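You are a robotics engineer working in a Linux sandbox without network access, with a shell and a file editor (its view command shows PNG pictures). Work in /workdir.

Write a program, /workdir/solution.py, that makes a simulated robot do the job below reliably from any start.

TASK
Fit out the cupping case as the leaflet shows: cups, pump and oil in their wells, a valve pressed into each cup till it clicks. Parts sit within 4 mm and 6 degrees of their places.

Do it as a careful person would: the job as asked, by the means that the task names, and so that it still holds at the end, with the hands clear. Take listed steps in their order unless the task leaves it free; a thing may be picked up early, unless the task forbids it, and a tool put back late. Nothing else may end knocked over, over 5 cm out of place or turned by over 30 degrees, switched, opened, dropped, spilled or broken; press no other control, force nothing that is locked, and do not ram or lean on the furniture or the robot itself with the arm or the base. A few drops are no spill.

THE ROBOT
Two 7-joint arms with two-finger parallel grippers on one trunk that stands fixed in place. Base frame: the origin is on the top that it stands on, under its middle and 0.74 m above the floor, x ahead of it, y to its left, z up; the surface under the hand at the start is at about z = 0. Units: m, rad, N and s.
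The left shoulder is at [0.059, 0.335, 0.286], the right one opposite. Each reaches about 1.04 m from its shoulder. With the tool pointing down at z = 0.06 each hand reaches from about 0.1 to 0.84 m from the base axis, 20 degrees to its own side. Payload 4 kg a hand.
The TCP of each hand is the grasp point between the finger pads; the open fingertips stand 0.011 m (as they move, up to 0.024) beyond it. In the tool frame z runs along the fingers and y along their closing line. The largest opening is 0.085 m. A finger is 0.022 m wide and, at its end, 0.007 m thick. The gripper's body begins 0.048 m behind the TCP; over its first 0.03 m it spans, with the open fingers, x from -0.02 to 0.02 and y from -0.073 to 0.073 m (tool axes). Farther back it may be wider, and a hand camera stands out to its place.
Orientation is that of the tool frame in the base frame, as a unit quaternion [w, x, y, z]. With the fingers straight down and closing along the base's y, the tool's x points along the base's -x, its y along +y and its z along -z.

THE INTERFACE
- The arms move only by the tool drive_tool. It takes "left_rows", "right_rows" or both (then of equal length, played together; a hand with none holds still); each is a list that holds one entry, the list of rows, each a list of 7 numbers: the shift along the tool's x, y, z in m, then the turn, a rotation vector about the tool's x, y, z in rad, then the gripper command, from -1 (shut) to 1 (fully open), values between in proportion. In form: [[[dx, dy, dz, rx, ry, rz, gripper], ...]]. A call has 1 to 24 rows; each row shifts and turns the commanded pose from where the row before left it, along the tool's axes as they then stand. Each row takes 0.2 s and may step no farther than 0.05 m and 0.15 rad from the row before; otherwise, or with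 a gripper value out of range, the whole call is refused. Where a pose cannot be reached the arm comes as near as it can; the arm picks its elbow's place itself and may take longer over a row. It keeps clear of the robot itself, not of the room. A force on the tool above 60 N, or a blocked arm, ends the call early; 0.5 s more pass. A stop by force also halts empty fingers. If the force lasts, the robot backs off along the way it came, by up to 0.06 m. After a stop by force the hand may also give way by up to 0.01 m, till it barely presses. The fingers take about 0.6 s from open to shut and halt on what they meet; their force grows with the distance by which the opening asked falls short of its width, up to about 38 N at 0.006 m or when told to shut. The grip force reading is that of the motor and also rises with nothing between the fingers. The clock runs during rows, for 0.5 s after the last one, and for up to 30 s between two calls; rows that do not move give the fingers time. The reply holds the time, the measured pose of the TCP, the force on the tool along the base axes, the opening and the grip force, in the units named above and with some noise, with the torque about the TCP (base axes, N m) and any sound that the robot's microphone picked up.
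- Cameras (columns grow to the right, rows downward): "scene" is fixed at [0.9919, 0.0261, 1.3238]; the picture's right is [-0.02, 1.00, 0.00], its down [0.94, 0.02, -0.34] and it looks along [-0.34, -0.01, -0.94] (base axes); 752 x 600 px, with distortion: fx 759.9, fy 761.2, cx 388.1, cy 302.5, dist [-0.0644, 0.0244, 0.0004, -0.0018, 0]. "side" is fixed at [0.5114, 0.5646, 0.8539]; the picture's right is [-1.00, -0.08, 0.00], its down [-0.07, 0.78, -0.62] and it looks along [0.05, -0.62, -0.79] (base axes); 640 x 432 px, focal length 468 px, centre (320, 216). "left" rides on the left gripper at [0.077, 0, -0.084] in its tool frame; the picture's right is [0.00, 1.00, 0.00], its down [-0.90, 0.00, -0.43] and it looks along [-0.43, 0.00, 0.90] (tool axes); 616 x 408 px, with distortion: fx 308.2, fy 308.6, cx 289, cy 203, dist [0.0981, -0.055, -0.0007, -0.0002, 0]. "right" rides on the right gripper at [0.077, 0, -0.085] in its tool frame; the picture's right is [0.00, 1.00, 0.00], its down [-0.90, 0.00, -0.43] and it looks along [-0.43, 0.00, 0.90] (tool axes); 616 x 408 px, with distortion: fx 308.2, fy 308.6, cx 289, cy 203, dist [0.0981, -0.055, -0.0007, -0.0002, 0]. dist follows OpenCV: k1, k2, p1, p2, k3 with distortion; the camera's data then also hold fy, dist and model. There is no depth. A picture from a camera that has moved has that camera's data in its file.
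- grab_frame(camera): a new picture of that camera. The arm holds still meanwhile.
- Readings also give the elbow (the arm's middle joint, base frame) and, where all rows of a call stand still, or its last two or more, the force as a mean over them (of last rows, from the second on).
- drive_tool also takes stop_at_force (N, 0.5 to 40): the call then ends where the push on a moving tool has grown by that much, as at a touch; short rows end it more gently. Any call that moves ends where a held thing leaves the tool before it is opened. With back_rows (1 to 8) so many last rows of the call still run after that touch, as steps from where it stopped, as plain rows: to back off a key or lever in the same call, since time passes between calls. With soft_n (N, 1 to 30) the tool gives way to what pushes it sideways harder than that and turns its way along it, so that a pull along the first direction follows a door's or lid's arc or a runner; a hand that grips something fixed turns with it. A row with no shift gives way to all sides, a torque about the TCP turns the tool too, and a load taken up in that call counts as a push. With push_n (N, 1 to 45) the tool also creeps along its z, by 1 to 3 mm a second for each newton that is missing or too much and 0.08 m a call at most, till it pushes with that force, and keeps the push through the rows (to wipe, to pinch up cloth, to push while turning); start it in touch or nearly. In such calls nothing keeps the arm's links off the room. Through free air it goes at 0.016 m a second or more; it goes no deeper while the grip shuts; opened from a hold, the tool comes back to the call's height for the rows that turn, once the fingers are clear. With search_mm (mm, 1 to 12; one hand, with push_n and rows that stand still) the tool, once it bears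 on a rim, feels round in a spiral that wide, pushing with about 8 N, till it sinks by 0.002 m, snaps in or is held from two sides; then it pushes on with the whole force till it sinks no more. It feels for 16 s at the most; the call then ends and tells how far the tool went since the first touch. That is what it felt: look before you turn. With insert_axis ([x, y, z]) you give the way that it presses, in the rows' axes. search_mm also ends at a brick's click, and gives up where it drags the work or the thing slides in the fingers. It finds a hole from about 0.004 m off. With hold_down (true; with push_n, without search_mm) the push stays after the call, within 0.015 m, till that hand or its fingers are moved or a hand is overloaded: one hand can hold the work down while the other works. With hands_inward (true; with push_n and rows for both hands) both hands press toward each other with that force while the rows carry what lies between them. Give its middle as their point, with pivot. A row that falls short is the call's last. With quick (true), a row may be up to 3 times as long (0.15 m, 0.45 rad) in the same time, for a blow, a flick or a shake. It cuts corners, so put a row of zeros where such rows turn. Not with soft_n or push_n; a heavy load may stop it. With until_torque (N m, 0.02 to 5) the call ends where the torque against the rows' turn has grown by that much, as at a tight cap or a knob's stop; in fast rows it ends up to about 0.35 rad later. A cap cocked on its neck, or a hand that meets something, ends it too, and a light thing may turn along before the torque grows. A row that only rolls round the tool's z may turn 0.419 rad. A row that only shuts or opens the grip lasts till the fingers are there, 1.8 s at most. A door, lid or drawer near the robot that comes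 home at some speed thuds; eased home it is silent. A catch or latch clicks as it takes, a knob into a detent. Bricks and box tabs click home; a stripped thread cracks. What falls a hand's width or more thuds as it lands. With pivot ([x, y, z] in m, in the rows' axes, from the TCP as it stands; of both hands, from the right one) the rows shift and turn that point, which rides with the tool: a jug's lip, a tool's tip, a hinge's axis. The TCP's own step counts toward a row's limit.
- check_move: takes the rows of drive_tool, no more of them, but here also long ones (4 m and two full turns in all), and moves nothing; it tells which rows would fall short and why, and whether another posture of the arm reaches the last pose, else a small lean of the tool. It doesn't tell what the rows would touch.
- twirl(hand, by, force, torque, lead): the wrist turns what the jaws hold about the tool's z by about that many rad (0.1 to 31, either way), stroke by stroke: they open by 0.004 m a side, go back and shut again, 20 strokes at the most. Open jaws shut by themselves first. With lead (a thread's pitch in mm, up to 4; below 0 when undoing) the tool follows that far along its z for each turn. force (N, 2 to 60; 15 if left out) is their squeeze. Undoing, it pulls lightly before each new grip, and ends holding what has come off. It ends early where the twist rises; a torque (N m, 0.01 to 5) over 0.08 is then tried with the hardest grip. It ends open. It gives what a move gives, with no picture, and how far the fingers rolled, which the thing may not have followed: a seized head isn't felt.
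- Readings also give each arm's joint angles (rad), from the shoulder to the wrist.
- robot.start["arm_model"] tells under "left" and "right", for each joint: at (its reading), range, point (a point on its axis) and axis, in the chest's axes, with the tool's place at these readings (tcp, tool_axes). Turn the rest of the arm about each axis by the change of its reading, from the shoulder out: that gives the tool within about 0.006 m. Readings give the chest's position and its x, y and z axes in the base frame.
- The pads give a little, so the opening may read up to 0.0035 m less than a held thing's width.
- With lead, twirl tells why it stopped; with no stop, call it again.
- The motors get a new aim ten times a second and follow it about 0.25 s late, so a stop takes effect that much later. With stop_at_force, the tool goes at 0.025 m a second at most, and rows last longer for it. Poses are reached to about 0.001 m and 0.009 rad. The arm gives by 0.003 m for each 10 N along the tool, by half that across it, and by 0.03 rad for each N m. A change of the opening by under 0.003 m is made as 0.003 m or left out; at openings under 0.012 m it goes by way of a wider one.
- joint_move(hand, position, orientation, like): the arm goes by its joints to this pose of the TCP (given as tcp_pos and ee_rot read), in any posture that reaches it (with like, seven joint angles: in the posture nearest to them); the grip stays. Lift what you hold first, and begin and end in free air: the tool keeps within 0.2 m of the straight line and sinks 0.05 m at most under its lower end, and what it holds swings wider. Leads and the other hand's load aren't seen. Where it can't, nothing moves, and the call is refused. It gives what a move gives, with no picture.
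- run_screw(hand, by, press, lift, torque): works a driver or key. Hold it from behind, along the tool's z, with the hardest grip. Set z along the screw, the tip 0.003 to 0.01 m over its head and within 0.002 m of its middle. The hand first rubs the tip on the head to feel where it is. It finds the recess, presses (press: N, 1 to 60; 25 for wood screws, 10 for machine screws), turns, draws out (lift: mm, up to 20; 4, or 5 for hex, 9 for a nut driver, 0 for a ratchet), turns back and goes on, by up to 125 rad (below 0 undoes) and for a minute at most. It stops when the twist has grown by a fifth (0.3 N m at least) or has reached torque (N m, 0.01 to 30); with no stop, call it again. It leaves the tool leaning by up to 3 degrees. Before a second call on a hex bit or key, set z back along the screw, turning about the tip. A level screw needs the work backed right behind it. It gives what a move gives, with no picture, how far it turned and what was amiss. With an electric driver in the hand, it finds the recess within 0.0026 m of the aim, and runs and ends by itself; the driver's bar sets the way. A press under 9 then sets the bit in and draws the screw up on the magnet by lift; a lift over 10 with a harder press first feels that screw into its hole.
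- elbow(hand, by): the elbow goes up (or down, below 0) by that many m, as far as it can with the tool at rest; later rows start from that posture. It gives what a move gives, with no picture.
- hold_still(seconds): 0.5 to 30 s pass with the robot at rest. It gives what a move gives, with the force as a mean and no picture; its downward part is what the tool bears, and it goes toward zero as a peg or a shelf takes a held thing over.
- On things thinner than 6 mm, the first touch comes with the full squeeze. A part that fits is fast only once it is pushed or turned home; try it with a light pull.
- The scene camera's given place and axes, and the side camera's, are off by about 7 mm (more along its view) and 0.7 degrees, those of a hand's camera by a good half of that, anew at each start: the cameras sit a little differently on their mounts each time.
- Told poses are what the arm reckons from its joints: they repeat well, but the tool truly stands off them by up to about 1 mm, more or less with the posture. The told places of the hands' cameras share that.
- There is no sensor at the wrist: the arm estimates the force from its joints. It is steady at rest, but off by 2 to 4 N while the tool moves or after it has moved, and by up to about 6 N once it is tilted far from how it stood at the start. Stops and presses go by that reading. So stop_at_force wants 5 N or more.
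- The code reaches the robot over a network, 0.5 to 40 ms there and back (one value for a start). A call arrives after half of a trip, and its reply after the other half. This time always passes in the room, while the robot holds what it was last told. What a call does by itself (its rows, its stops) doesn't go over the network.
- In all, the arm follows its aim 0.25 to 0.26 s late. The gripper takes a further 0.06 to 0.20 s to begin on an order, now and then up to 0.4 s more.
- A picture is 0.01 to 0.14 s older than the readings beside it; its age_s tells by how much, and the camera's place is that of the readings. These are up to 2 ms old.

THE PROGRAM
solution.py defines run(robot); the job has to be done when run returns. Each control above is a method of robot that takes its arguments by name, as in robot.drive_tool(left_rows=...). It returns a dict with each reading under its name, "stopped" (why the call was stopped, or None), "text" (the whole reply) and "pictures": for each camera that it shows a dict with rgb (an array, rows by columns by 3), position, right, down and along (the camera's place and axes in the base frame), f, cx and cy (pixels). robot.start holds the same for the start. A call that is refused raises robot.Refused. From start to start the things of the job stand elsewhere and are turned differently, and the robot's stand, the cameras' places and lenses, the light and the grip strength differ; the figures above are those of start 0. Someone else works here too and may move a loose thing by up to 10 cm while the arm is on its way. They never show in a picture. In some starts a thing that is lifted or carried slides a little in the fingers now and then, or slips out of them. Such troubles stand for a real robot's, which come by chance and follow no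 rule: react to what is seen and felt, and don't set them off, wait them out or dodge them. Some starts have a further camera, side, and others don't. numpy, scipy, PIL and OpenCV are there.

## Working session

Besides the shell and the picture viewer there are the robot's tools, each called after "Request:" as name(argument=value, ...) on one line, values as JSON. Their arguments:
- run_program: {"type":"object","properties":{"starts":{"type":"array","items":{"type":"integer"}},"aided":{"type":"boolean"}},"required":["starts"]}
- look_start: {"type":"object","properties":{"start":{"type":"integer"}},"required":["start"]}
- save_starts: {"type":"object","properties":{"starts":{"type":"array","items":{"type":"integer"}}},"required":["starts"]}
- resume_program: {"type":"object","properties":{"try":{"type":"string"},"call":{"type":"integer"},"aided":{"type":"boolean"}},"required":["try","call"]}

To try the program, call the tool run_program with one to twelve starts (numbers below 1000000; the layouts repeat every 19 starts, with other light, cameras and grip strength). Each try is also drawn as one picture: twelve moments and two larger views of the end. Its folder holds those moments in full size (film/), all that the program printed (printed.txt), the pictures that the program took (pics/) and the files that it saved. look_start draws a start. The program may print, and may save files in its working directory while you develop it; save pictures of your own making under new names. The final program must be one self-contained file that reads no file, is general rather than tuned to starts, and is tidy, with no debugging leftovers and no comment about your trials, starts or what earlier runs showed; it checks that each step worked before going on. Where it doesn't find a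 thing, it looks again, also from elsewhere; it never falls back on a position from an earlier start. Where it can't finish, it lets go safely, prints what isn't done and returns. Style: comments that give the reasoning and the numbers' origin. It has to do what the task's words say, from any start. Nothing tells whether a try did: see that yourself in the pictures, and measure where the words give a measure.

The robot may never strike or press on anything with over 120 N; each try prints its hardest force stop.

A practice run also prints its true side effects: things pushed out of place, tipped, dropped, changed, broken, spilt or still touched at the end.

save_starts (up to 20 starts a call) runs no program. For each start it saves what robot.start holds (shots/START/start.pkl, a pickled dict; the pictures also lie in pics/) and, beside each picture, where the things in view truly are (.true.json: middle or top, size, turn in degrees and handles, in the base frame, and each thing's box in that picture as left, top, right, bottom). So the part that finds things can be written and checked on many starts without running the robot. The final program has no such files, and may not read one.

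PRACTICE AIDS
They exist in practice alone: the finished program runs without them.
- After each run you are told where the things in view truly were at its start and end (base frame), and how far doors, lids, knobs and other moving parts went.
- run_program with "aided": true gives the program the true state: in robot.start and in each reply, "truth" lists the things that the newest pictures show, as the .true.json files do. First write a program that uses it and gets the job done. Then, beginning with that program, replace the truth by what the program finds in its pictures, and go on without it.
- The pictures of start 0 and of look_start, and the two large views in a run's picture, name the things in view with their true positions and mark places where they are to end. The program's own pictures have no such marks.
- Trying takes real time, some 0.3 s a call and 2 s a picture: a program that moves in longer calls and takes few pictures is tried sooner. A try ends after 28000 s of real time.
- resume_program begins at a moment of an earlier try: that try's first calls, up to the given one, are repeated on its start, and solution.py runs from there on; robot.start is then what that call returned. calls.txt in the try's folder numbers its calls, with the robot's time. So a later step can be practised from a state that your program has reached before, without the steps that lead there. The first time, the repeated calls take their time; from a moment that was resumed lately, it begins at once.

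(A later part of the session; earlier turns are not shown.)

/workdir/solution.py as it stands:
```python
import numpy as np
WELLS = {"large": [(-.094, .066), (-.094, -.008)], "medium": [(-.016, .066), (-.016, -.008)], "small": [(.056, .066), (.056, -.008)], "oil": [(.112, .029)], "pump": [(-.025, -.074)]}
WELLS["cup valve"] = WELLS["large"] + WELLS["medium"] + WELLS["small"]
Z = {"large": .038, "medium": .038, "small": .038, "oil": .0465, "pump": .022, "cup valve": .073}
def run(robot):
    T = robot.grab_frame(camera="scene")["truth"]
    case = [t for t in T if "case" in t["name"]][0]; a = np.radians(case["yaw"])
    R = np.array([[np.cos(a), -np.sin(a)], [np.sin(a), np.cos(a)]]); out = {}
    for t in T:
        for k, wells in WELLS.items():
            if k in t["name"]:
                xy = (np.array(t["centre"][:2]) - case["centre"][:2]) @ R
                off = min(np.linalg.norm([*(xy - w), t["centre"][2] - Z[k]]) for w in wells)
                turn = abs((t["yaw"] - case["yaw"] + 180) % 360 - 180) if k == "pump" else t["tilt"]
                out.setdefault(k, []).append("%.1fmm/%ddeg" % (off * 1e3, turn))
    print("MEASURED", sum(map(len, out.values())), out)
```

Request:
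resume_program(try="035_start163", call=410, aided=true)

```text
start 163: the program ran to its end; ended at 455 s after 1 calls; force stops 0; side effects: none; picture: runs/040_start163/film.png
truly, at the start (base frame, m): cupping case middle [0.509, -0.037, 0.011], turned 37.0 degrees; large vacuum cup middle [0.61, -0.233, 0.033], turned 131.0 degrees; large vacuum cup middle [0.783, -0.188, 0.033], turned 131.0 degrees; medium vacuum cup middle [0.662, -0.293, 0.033], turned 131.0 degrees; medium vacuum cup middle [0.67, -0.18, 0.033], turned 131.0 degrees; small vacuum cup middle [0.722, -0.241, 0.033], turned 131.0 degrees; small vacuum cup middle [0.73, -0.128, 0.033], turned 131.0 degrees; hand pump middle [0.225, 0.132, 0.017], turned -123.0 degrees; glide oil bottle middle [0.284, 0.11, 0.042], turned 129.0 degrees; cup valve middle [0.378, 0.213, 0.018], turned 147.0 degrees; cup valve middle [0.354, 0.175, 0.018], turned 147.0 degrees; cup valve middle [0.336, 0.24, 0.018], turned 147.0 degrees; cup valve middle [0.312, 0.203, 0.018], turned 147.0 degrees; cup valve middle [0.294, 0.268, 0.018], turned 147.0 degrees; cup valve middle [0.27, 0.23, 0.018], turned 147.0 degrees; leaflet middle [0.258, -0.216, 0.133], turned 136.0 degrees
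truly, at the end (base frame, m): cupping case middle [0.509, -0.037, 0.011], turned 37.0 degrees; large vacuum cup middle [0.394, -0.042, 0.038], turned 128.0 degrees; large vacuum cup middle [0.44, -0.1, 0.038], turned 117.0 degrees; medium vacuum cup middle [0.457, 0.006, 0.038], turned 134.0 degrees; medium vacuum cup middle [0.501, -0.053, 0.038], turned 137.0 degrees; small vacuum cup middle [0.558, -0.008, 0.038], turned 179.0 degrees; small vacuum cup middle [0.513, 0.049, 0.038], turned 131.0 degrees; hand pump middle [0.535, -0.111, 0.022], turned 37.0 degrees; glide oil bottle middle [0.582, 0.054, 0.047], turned 160.0 degrees; cup valve middle [0.513, 0.049, 0.073], turned 150.0 degrees; cup valve middle [0.501, -0.053, 0.073], turned 142.0 degrees; cup valve middle [0.457, 0.006, 0.073], turned 147.0 degrees; cup valve middle [0.44, -0.1, 0.073], turned 148.0 degrees; cup valve middle [0.558, -0.008, 0.073], turned 146.0 degrees; cup valve middle [0.394, -0.042, 0.073], turned 141.0 degrees
MEASURED 14 {'large': ['1.2mm/0deg', '1.3mm/0deg'], 'medium': ['0.5mm/0deg', '0.0mm/0deg'], 'small': ['1.8mm/0deg', '1.1mm/0deg'], 'pump': ['1.4mm/0deg'], 'oil': ['1.2mm/0deg'], 'cup valve': ['1.1mm/0deg', '0.0mm/0deg', '0.5mm/0deg', '1.3mm/0deg', '1.8mm/0deg', '1.2mm/0deg']}
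```

Request:
resume_program(try="035_start164", call=425, aided=true)

```text
start 164: the program ran to its end; ended at 455 s after 1 calls; force stops 0; side effects: none; picture: runs/041_start164/film.png
truly, at the start (base frame, m): cupping case middle [0.376, -0.01, 0.011], turned 45.0 degrees; large vacuum cup middle [0.489, -0.173, 0.033], turned 131.0 degrees; large vacuum cup middle [0.661, -0.128, 0.033], turned 131.0 degrees; medium vacuum cup middle [0.541, -0.233, 0.033], turned 131.0 degrees; medium vacuum cup middle [0.549, -0.12, 0.033], turned 131.0 degrees; small vacuum cup middle [0.601, -0.18, 0.033], turned 131.0 degrees; small vacuum cup middle [0.609, -0.067, 0.033], turned 131.0 degrees; hand pump middle [0.106, 0.2, 0.017], turned -133.0 degrees; glide oil bottle middle [0.182, 0.074, 0.038], turned 20.0 degrees; cup valve middle [0.27, 0.255, 0.018], turned 137.0 degrees; cup valve middle [0.24, 0.222, 0.018], turned 137.0 degrees; cup valve middle [0.234, 0.289, 0.018], turned 137.0 degrees; cup valve middle [0.203, 0.256, 0.018], turned 137.0 degrees; cup valve middle [0.197, 0.323, 0.018], turned 137.0 degrees; cup valve middle [0.166, 0.29, 0.018], turned 137.0 degrees; leaflet middle [0.217, -0.228, 0.133], turned 133.0 degrees
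truly, at the end (base frame, m): cupping case middle [0.376, -0.01, 0.011], turned 45.0 degrees; large vacuum cup middle [0.262, -0.029, 0.038], turned 133.0 degrees; large vacuum cup middle [0.316, -0.082, 0.038], turned 134.0 degrees; medium vacuum cup middle [0.371, -0.027, 0.038], turned 141.0 degrees; medium vacuum cup middle [0.318, 0.025, 0.038], turned 139.0 degrees; small vacuum cup middle [0.37, 0.076, 0.038], turned -180.0 degrees; small vacuum cup middle [0.423, 0.024, 0.038], turned 173.0 degrees; hand pump middle [0.41, -0.081, 0.022], turned 45.0 degrees; glide oil bottle middle [0.435, 0.089, 0.047], turned 41.0 degrees; cup valve middle [0.371, -0.027, 0.073], turned 134.0 degrees; cup valve middle [0.262, -0.029, 0.073], turned 133.0 degrees; cup valve middle [0.318, 0.025, 0.073], turned 138.0 degrees; cup valve middle [0.316, -0.082, 0.073], turned 140.0 degrees; cup valve middle [0.423, 0.024, 0.073], turned 138.0 degrees; cup valve middle [0.37, 0.076, 0.073], turned 165.0 degrees
MEASURED 14 {'large': ['1.2mm/0deg', '0.8mm/0deg'], 'medium': ['0.7mm/0deg', '0.4mm/0deg'], 'small': ['1.1mm/0deg', '1.7mm/0deg'], 'pump': ['1.2mm/0deg'], 'oil': ['0.9mm/0deg'], 'cup valve': ['0.7mm/0deg', '1.2mm/0deg', '0.4mm/0deg', '0.8mm/0deg', '1.7mm/0deg', '1.1mm/0deg']}
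```

Request:
resume_program(try="035_start165", call=407, aided=true)

```text
start 165: the program ran to its end; ended at 447 s after 1 calls; force stops 0; side effects: none; picture: runs/042_start165/film.png
truly, at the start (base frame, m): cupping case middle [0.484, -0.015, 0.011], turned 74.0 degrees; large vacuum cup middle [0.602, -0.259, 0.033], turned -90.0 degrees; large vacuum cup middle [0.788, -0.19, 0.033], turned 138.0 degrees; medium vacuum cup middle [0.681, -0.309, 0.033], turned 138.0 degrees; medium vacuum cup middle [0.675, -0.196, 0.033], turned 138.0 degrees; small vacuum cup middle [0.734, -0.25, 0.033], turned 138.0 degrees; small vacuum cup middle [0.728, -0.137, 0.033], turned 138.0 degrees; hand pump middle [0.207, 0.158, 0.017], turned -136.0 degrees; glide oil bottle middle [0.207, 0.073, 0.042], turned -2.0 degrees; cup valve middle [0.375, 0.203, 0.018], turned 134.0 degrees; cup valve middle [0.342, 0.172, 0.018], turned 134.0 degrees; cup valve middle [0.34, 0.239, 0.018], turned 134.0 degrees; cup valve middle [0.308, 0.208, 0.018], turned 134.0 degrees; cup valve middle [0.306, 0.275, 0.018], turned 134.0 degrees; cup valve middle [0.273, 0.244, 0.018], turned 134.0 degrees; valve tray middle [0.268, 0.17, 0.007], turned 134.0 degrees
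truly, at the end (base frame, m): cupping case middle [0.484, -0.015, 0.011], turned 74.0 degrees; large vacuum cup middle [0.396, -0.087, 0.038], turned -62.0 degrees; large vacuum cup middle [0.465, -0.109, 0.038], turned 122.0 degrees; medium vacuum cup middle [0.416, -0.012, 0.038], turned 178.0 degrees; medium vacuum cup middle [0.486, -0.032, 0.038], turned 172.0 degrees; small vacuum cup middle [0.507, 0.037, 0.038], turned 159.0 degrees; small vacuum cup middle [0.436, 0.058, 0.038], turned 145.0 degrees; hand pump middle [0.549, -0.06, 0.022], turned 74.0 degrees; glide oil bottle middle [0.487, 0.102, 0.047], turned 52.0 degrees; cup valve middle [0.486, -0.032, 0.073], turned 132.0 degrees; cup valve middle [0.396, -0.087, 0.073], turned 131.0 degrees; cup valve middle [0.465, -0.109, 0.073], turned 133.0 degrees; cup valve middle [0.416, -0.012, 0.073], turned 133.0 degrees; cup valve middle [0.507, 0.037, 0.073], turned 128.0 degrees; cup valve middle [0.436, 0.058, 0.073], turned 134.0 degrees
MEASURED 14 {'large': ['1.4mm/0deg', '1.6mm/0deg'], 'medium': ['0.2mm/0deg', '1.4mm/0deg'], 'small': ['0.4mm/0deg', '1.0mm/0deg'], 'pump': ['0.9mm/0deg'], 'oil': ['1.4mm/0deg'], 'cup valve': ['1.4mm/0deg', '1.4mm/0deg', '1.6mm/0deg', '0.2mm/0deg', '0.4mm/0deg', '1.0mm/0deg']}
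```

Request:
resume_program(try="035_start166", call=407, aided=true)

```text
start 166: the program ran to its end; ended at 450 s after 1 calls; force stops 0; side effects: none; picture: runs/043_start166/film.png
truly, at the start (base frame, m): cupping case middle [0.437, 0.002, 0.011], turned 96.0 degrees; large vacuum cup middle [0.359, -0.236, 0.033], turned 86.0 degrees; large vacuum cup middle [0.513, -0.327, 0.033], turned 86.0 degrees; medium vacuum cup middle [0.353, -0.316, 0.033], turned 86.0 degrees; medium vacuum cup middle [0.439, -0.242, 0.033], turned 86.0 degrees; small vacuum cup middle [0.433, -0.322, 0.033], turned 86.0 degrees; small vacuum cup middle [0.518, -0.247, 0.033], turned 86.0 degrees; hand pump middle [0.421, 0.318, 0.017], turned -174.0 degrees; glide oil bottle middle [0.375, 0.209, 0.042], turned 38.0 degrees; cup valve middle [0.58, 0.249, 0.018], turned 96.0 degrees; cup valve middle [0.535, 0.245, 0.018], turned 96.0 degrees; cup valve middle [0.575, 0.299, 0.018], turned 96.0 degrees; cup valve middle [0.531, 0.295, 0.018], turned 96.0 degrees; cup valve middle [0.571, 0.349, 0.018], turned 96.0 degrees; cup valve middle [0.526, 0.344, 0.018], turned 96.0 degrees; cup tray middle [0.436, -0.282, 0.006], turned 86.0 degrees
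truly, at the end (base frame, m): cupping case middle [0.437, 0.002, 0.011], turned 96.0 degrees; large vacuum cup middle [0.381, -0.098, 0.038], turned 105.0 degrees; large vacuum cup middle [0.456, -0.091, 0.038], turned 106.0 degrees; medium vacuum cup middle [0.447, -0.013, 0.038], turned 100.0 degrees; medium vacuum cup middle [0.373, -0.02, 0.038], turned 106.0 degrees; small vacuum cup middle [0.366, 0.051, 0.038], turned 113.0 degrees; small vacuum cup middle [0.44, 0.059, 0.038], turned 110.0 degrees; hand pump middle [0.513, -0.016, 0.022], turned 96.0 degrees; glide oil bottle middle [0.398, 0.111, 0.047], turned 37.0 degrees; cup valve middle [0.44, 0.059, 0.073], turned 92.0 degrees; cup valve middle [0.447, -0.013, 0.073], turned 99.0 degrees; cup valve middle [0.366, 0.051, 0.073], turned 91.0 degrees; cup valve middle [0.456, -0.091, 0.073], turned 99.0 degrees; cup valve middle [0.373, -0.02, 0.073], turned 91.0 degrees; cup valve middle [0.381, -0.098, 0.073], turned 97.0 degrees
MEASURED 14 {'large': ['0.4mm/0deg', '1.3mm/0deg'], 'medium': ['0.4mm/0deg', '0.8mm/0deg'], 'small': ['0.5mm/0deg', '1.0mm/0deg'], 'pump': ['0.9mm/0deg'], 'oil': ['1.8mm/0deg'], 'cup valve': ['1.0mm/0deg', '0.4mm/0deg', '0.5mm/0deg', '1.3mm/0deg', '0.8mm/0deg', '0.4mm/0deg']}
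```

Request:
resume_program(try="035_start167", call=404, aided=true)

```text
start 167: the program ran to its end; ended at 431 s after 1 calls; force stops 0; side effects: none; picture: runs/044_start167/film.png
truly, at the start (base frame, m): cupping case middle [0.472, -0.025, 0.011], turned -146.0 degrees; large vacuum cup middle [0.631, -0.251, 0.033], turned 138.0 degrees; large vacuum cup middle [0.798, -0.186, 0.033], turned 138.0 degrees; medium vacuum cup middle [0.691, -0.305, 0.033], turned 138.0 degrees; medium vacuum cup middle [0.685, -0.192, 0.033], turned 138.0 degrees; small vacuum cup middle [0.744, -0.245, 0.033], turned 138.0 degrees; small vacuum cup middle [0.739, -0.132, 0.033], turned 138.0 degrees; hand pump middle [0.209, 0.157, 0.017], turned -146.0 degrees; glide oil bottle middle [0.242, 0.076, 0.042], turned 134.0 degrees; cup valve middle [0.382, 0.171, 0.018], turned 124.0 degrees; cup valve middle [0.345, 0.147, 0.018], turned 124.0 degrees; cup valve middle [0.355, 0.213, 0.018], turned 124.0 degrees; cup valve middle [0.317, 0.188, 0.018], turned 124.0 degrees; cup valve middle [0.327, 0.255, 0.018], turned 124.0 degrees; cup valve middle [0.289, 0.23, 0.018], turned 124.0 degrees; leaflet middle [0.266, -0.229, 0.133], turned 135.0 degrees
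truly, at the end (base frame, m): cupping case middle [0.472, -0.025, 0.011], turned -146.0 degrees; large vacuum cup middle [0.587, -0.026, 0.038], turned 138.0 degrees; large vacuum cup middle [0.546, 0.034, 0.038], turned 129.0 degrees; medium vacuum cup middle [0.522, -0.071, 0.038], turned 141.0 degrees; medium vacuum cup middle [0.481, -0.009, 0.038], turned 139.0 degrees; small vacuum cup middle [0.463, -0.112, 0.038], turned 136.0 degrees; small vacuum cup middle [0.42, -0.05, 0.038], turned 127.0 degrees; hand pump middle [0.452, 0.052, 0.022], turned -146.0 degrees; glide oil bottle middle [0.395, -0.112, 0.047], turned 158.0 degrees; cup valve middle [0.42, -0.05, 0.073], turned 127.0 degrees; cup valve middle [0.522, -0.071, 0.073], turned 128.0 degrees; cup valve middle [0.481, -0.009, 0.073], turned 129.0 degrees; cup valve middle [0.587, -0.026, 0.073], turned 125.0 degrees; cup valve middle [0.463, -0.112, 0.073], turned 121.0 degrees; cup valve middle [0.546, 0.034, 0.073], turned 127.0 degrees
MEASURED 14 {'large': ['1.2mm/0deg', '0.6mm/0deg'], 'medium': ['0.3mm/0deg', '0.5mm/0deg'], 'small': ['1.1mm/0deg', '1.1mm/0deg'], 'pump': ['1.8mm/0deg'], 'oil': ['0.7mm/0deg'], 'cup valve': ['1.1mm/0deg', '0.3mm/0deg', '0.5mm/0deg', '1.2mm/0deg', '1.1mm/0deg', '0.6mm/0deg']}
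```

Request:
resume_program(try="035_start168", call=402, aided=true)

```text
start 168: the program ran to its end; ended at 443 s after 1 calls; force stops 0; side effects: none; picture: runs/045_start168/film.png
truly, at the start (base frame, m): cupping case middle [0.446, -0.052, 0.011], turned 134.0 degrees; large vacuum cup middle [0.59, -0.214, 0.033], turned 133.0 degrees; large vacuum cup middle [0.762, -0.163, 0.033], turned 133.0 degrees; medium vacuum cup middle [0.645, -0.272, 0.033], turned 133.0 degrees; medium vacuum cup middle [0.649, -0.159, 0.033], turned 133.0 degrees; small vacuum cup middle [0.703, -0.218, 0.033], turned 133.0 degrees; small vacuum cup middle [0.707, -0.105, 0.033], turned 133.0 degrees; hand pump middle [0.207, 0.157, 0.017], turned -128.0 degrees; glide oil bottle middle [0.232, 0.086, 0.042], turned -134.0 degrees; cup valve middle [0.366, 0.226, 0.018], turned 142.0 degrees; cup valve middle [0.339, 0.191, 0.018], turned 142.0 degrees; cup valve middle [0.326, 0.257, 0.018], turned 142.0 degrees; cup valve middle [0.299, 0.221, 0.018], turned 142.0 degrees; cup valve middle [0.287, 0.287, 0.018], turned 142.0 degrees; cup valve middle [0.259, 0.252, 0.018], turned 142.0 degrees; leaflet middle [0.254, -0.205, 0.133], turned 136.0 degrees
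truly, at the end (base frame, m): cupping case middle [0.446, -0.052, 0.011], turned 134.0 degrees; large vacuum cup middle [0.464, -0.165, 0.038], turned 133.0 degrees; large vacuum cup middle [0.518, -0.115, 0.038], turned 134.0 degrees; medium vacuum cup middle [0.409, -0.109, 0.038], turned 137.0 degrees; medium vacuum cup middle [0.463, -0.058, 0.038], turned 151.0 degrees; small vacuum cup middle [0.359, -0.057, 0.038], turned 165.0 degrees; small vacuum cup middle [0.413, -0.006, 0.038], turned 133.0 degrees; hand pump middle [0.516, -0.019, 0.022], turned 135.0 degrees; glide oil bottle middle [0.348, 0.009, 0.047], turned -164.0 degrees; cup valve middle [0.463, -0.058, 0.073], turned 137.0 degrees; cup valve middle [0.518, -0.115, 0.073], turned 139.0 degrees; cup valve middle [0.409, -0.109, 0.073], turned 143.0 degrees; cup valve middle [0.464, -0.165, 0.073], turned 144.0 degrees; cup valve middle [0.413, -0.006, 0.073], turned 137.0 degrees; cup valve middle [0.359, -0.057, 0.073], turned 147.0 degrees
MEASURED 14 {'large': ['0.5mm/0deg', '1.3mm/0deg'], 'medium': ['0.7mm/0deg', '0.1mm/0deg'], 'small': ['0.8mm/0deg', '0.2mm/0deg'], 'pump': ['0.7mm/1deg'], 'oil': ['1.0mm/0deg'], 'cup valve': ['0.1mm/0deg', '1.3mm/0deg', '0.7mm/0deg', '0.5mm/0deg', '0.2mm/0deg', '0.8mm/0deg']}
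```

Request:
resume_program(try="035_start169", call=409, aided=true)

```text
start 169: the program ran to its end; ended at 454 s after 1 calls; force stops 0; side effects: none; picture: runs/046_start169/film.png
truly, at the start (base frame, m): cupping case middle [0.483, -0.006, 0.011], turned 15.0 degrees; large vacuum cup middle [0.535, -0.33, 0.029], turned 42.0 degrees; large vacuum cup middle [0.743, -0.198, 0.033], turned 135.0 degrees; medium vacuum cup middle [0.629, -0.311, 0.033], turned 135.0 degrees; medium vacuum cup middle [0.629, -0.198, 0.033], turned 135.0 degrees; small vacuum cup middle [0.686, -0.255, 0.033], turned 135.0 degrees; small vacuum cup middle [0.686, -0.141, 0.033], turned 135.0 degrees; hand pump middle [0.208, 0.15, 0.017], turned -135.0 degrees; glide oil bottle middle [0.241, 0.098, 0.042], turned -52.0 degrees; cup valve middle [0.375, 0.198, 0.018], turned 135.0 degrees; cup valve middle [0.343, 0.166, 0.018], turned 135.0 degrees; cup valve middle [0.339, 0.233, 0.018], turned 135.0 degrees; cup valve middle [0.308, 0.202, 0.018], turned 135.0 degrees; cup valve middle [0.304, 0.269, 0.018], turned 135.0 degrees; cup valve middle [0.272, 0.237, 0.018], turned 135.0 degrees; leaflet middle [0.253, -0.213, 0.133], turned 137.0 degrees
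truly, at the end (base frame, m): cupping case middle [0.483, -0.006, 0.011], turned 15.0 degrees; large vacuum cup middle [0.376, 0.034, 0.038], turned 90.0 degrees; large vacuum cup middle [0.395, -0.038, 0.038], turned -172.0 degrees; medium vacuum cup middle [0.469, -0.019, 0.038], turned 114.0 degrees; medium vacuum cup middle [0.451, 0.053, 0.038], turned 132.0 degrees; small vacuum cup middle [0.519, 0.071, 0.038], turned 170.0 degrees; small vacuum cup middle [0.54, 0.0, 0.038], turned 153.0 degrees; hand pump middle [0.477, -0.086, 0.022], turned 15.0 degrees; glide oil bottle middle [0.584, 0.05, 0.047], turned -49.0 degrees; cup valve middle [0.519, 0.071, 0.073], turned 140.0 degrees; cup valve middle [0.469, -0.019, 0.073], turned 134.0 degrees; cup valve middle [0.451, 0.053, 0.073], turned 139.0 degrees; cup valve middle [0.395, -0.038, 0.073], turned 134.0 degrees; cup valve middle [0.54, 0.0, 0.073], turned 136.0 degrees; cup valve middle [0.376, 0.034, 0.073], turned 138.0 degrees
MEASURED 14 {'large': ['1.1mm/0deg', '0.7mm/0deg'], 'medium': ['1.3mm/0deg', '0.8mm/0deg'], 'small': ['1.6mm/0deg', '1.1mm/0deg'], 'pump': ['2.3mm/0deg'], 'oil': ['1.2mm/0deg'], 'cup valve': ['1.6mm/0deg', '1.3mm/0deg', '0.8mm/0deg', '0.7mm/0deg', '1.1mm/2deg', '1.1mm/0deg']}
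```

```bash
cd /workdir; cp dev/final_034.py.txt solution.py; for d in runs/034_start* runs/035_start*; do cmp solution.py $d/solution.py || echo DIFF $d; done; echo compared $(ls -d runs/034_start* runs/035_start* | wc -l); python3 -c "
import importlib.util as u; s=u.spec_from_file_location('s','solution.py'); m=u.module_from_spec(s); s.loader.exec_module(m); print(m.run)"; grep -nE 'truth|open\(|pickle|imwrite|MEASURED|note\(|tag\(' solution.py; wc -l solution.py; rm -rf __pycache__
```

```text
compared 15
<function run at 0x7f6ea5223ce0>
1625 solution.py
```

```bash
cd /workdir && cmp solution.py dev/final_034.py.txt && echo identical && wc -l solution.py && python3 -c "import solution; print(callable(solution.run))"
```

```text
identical
1625 solution.py
True
```

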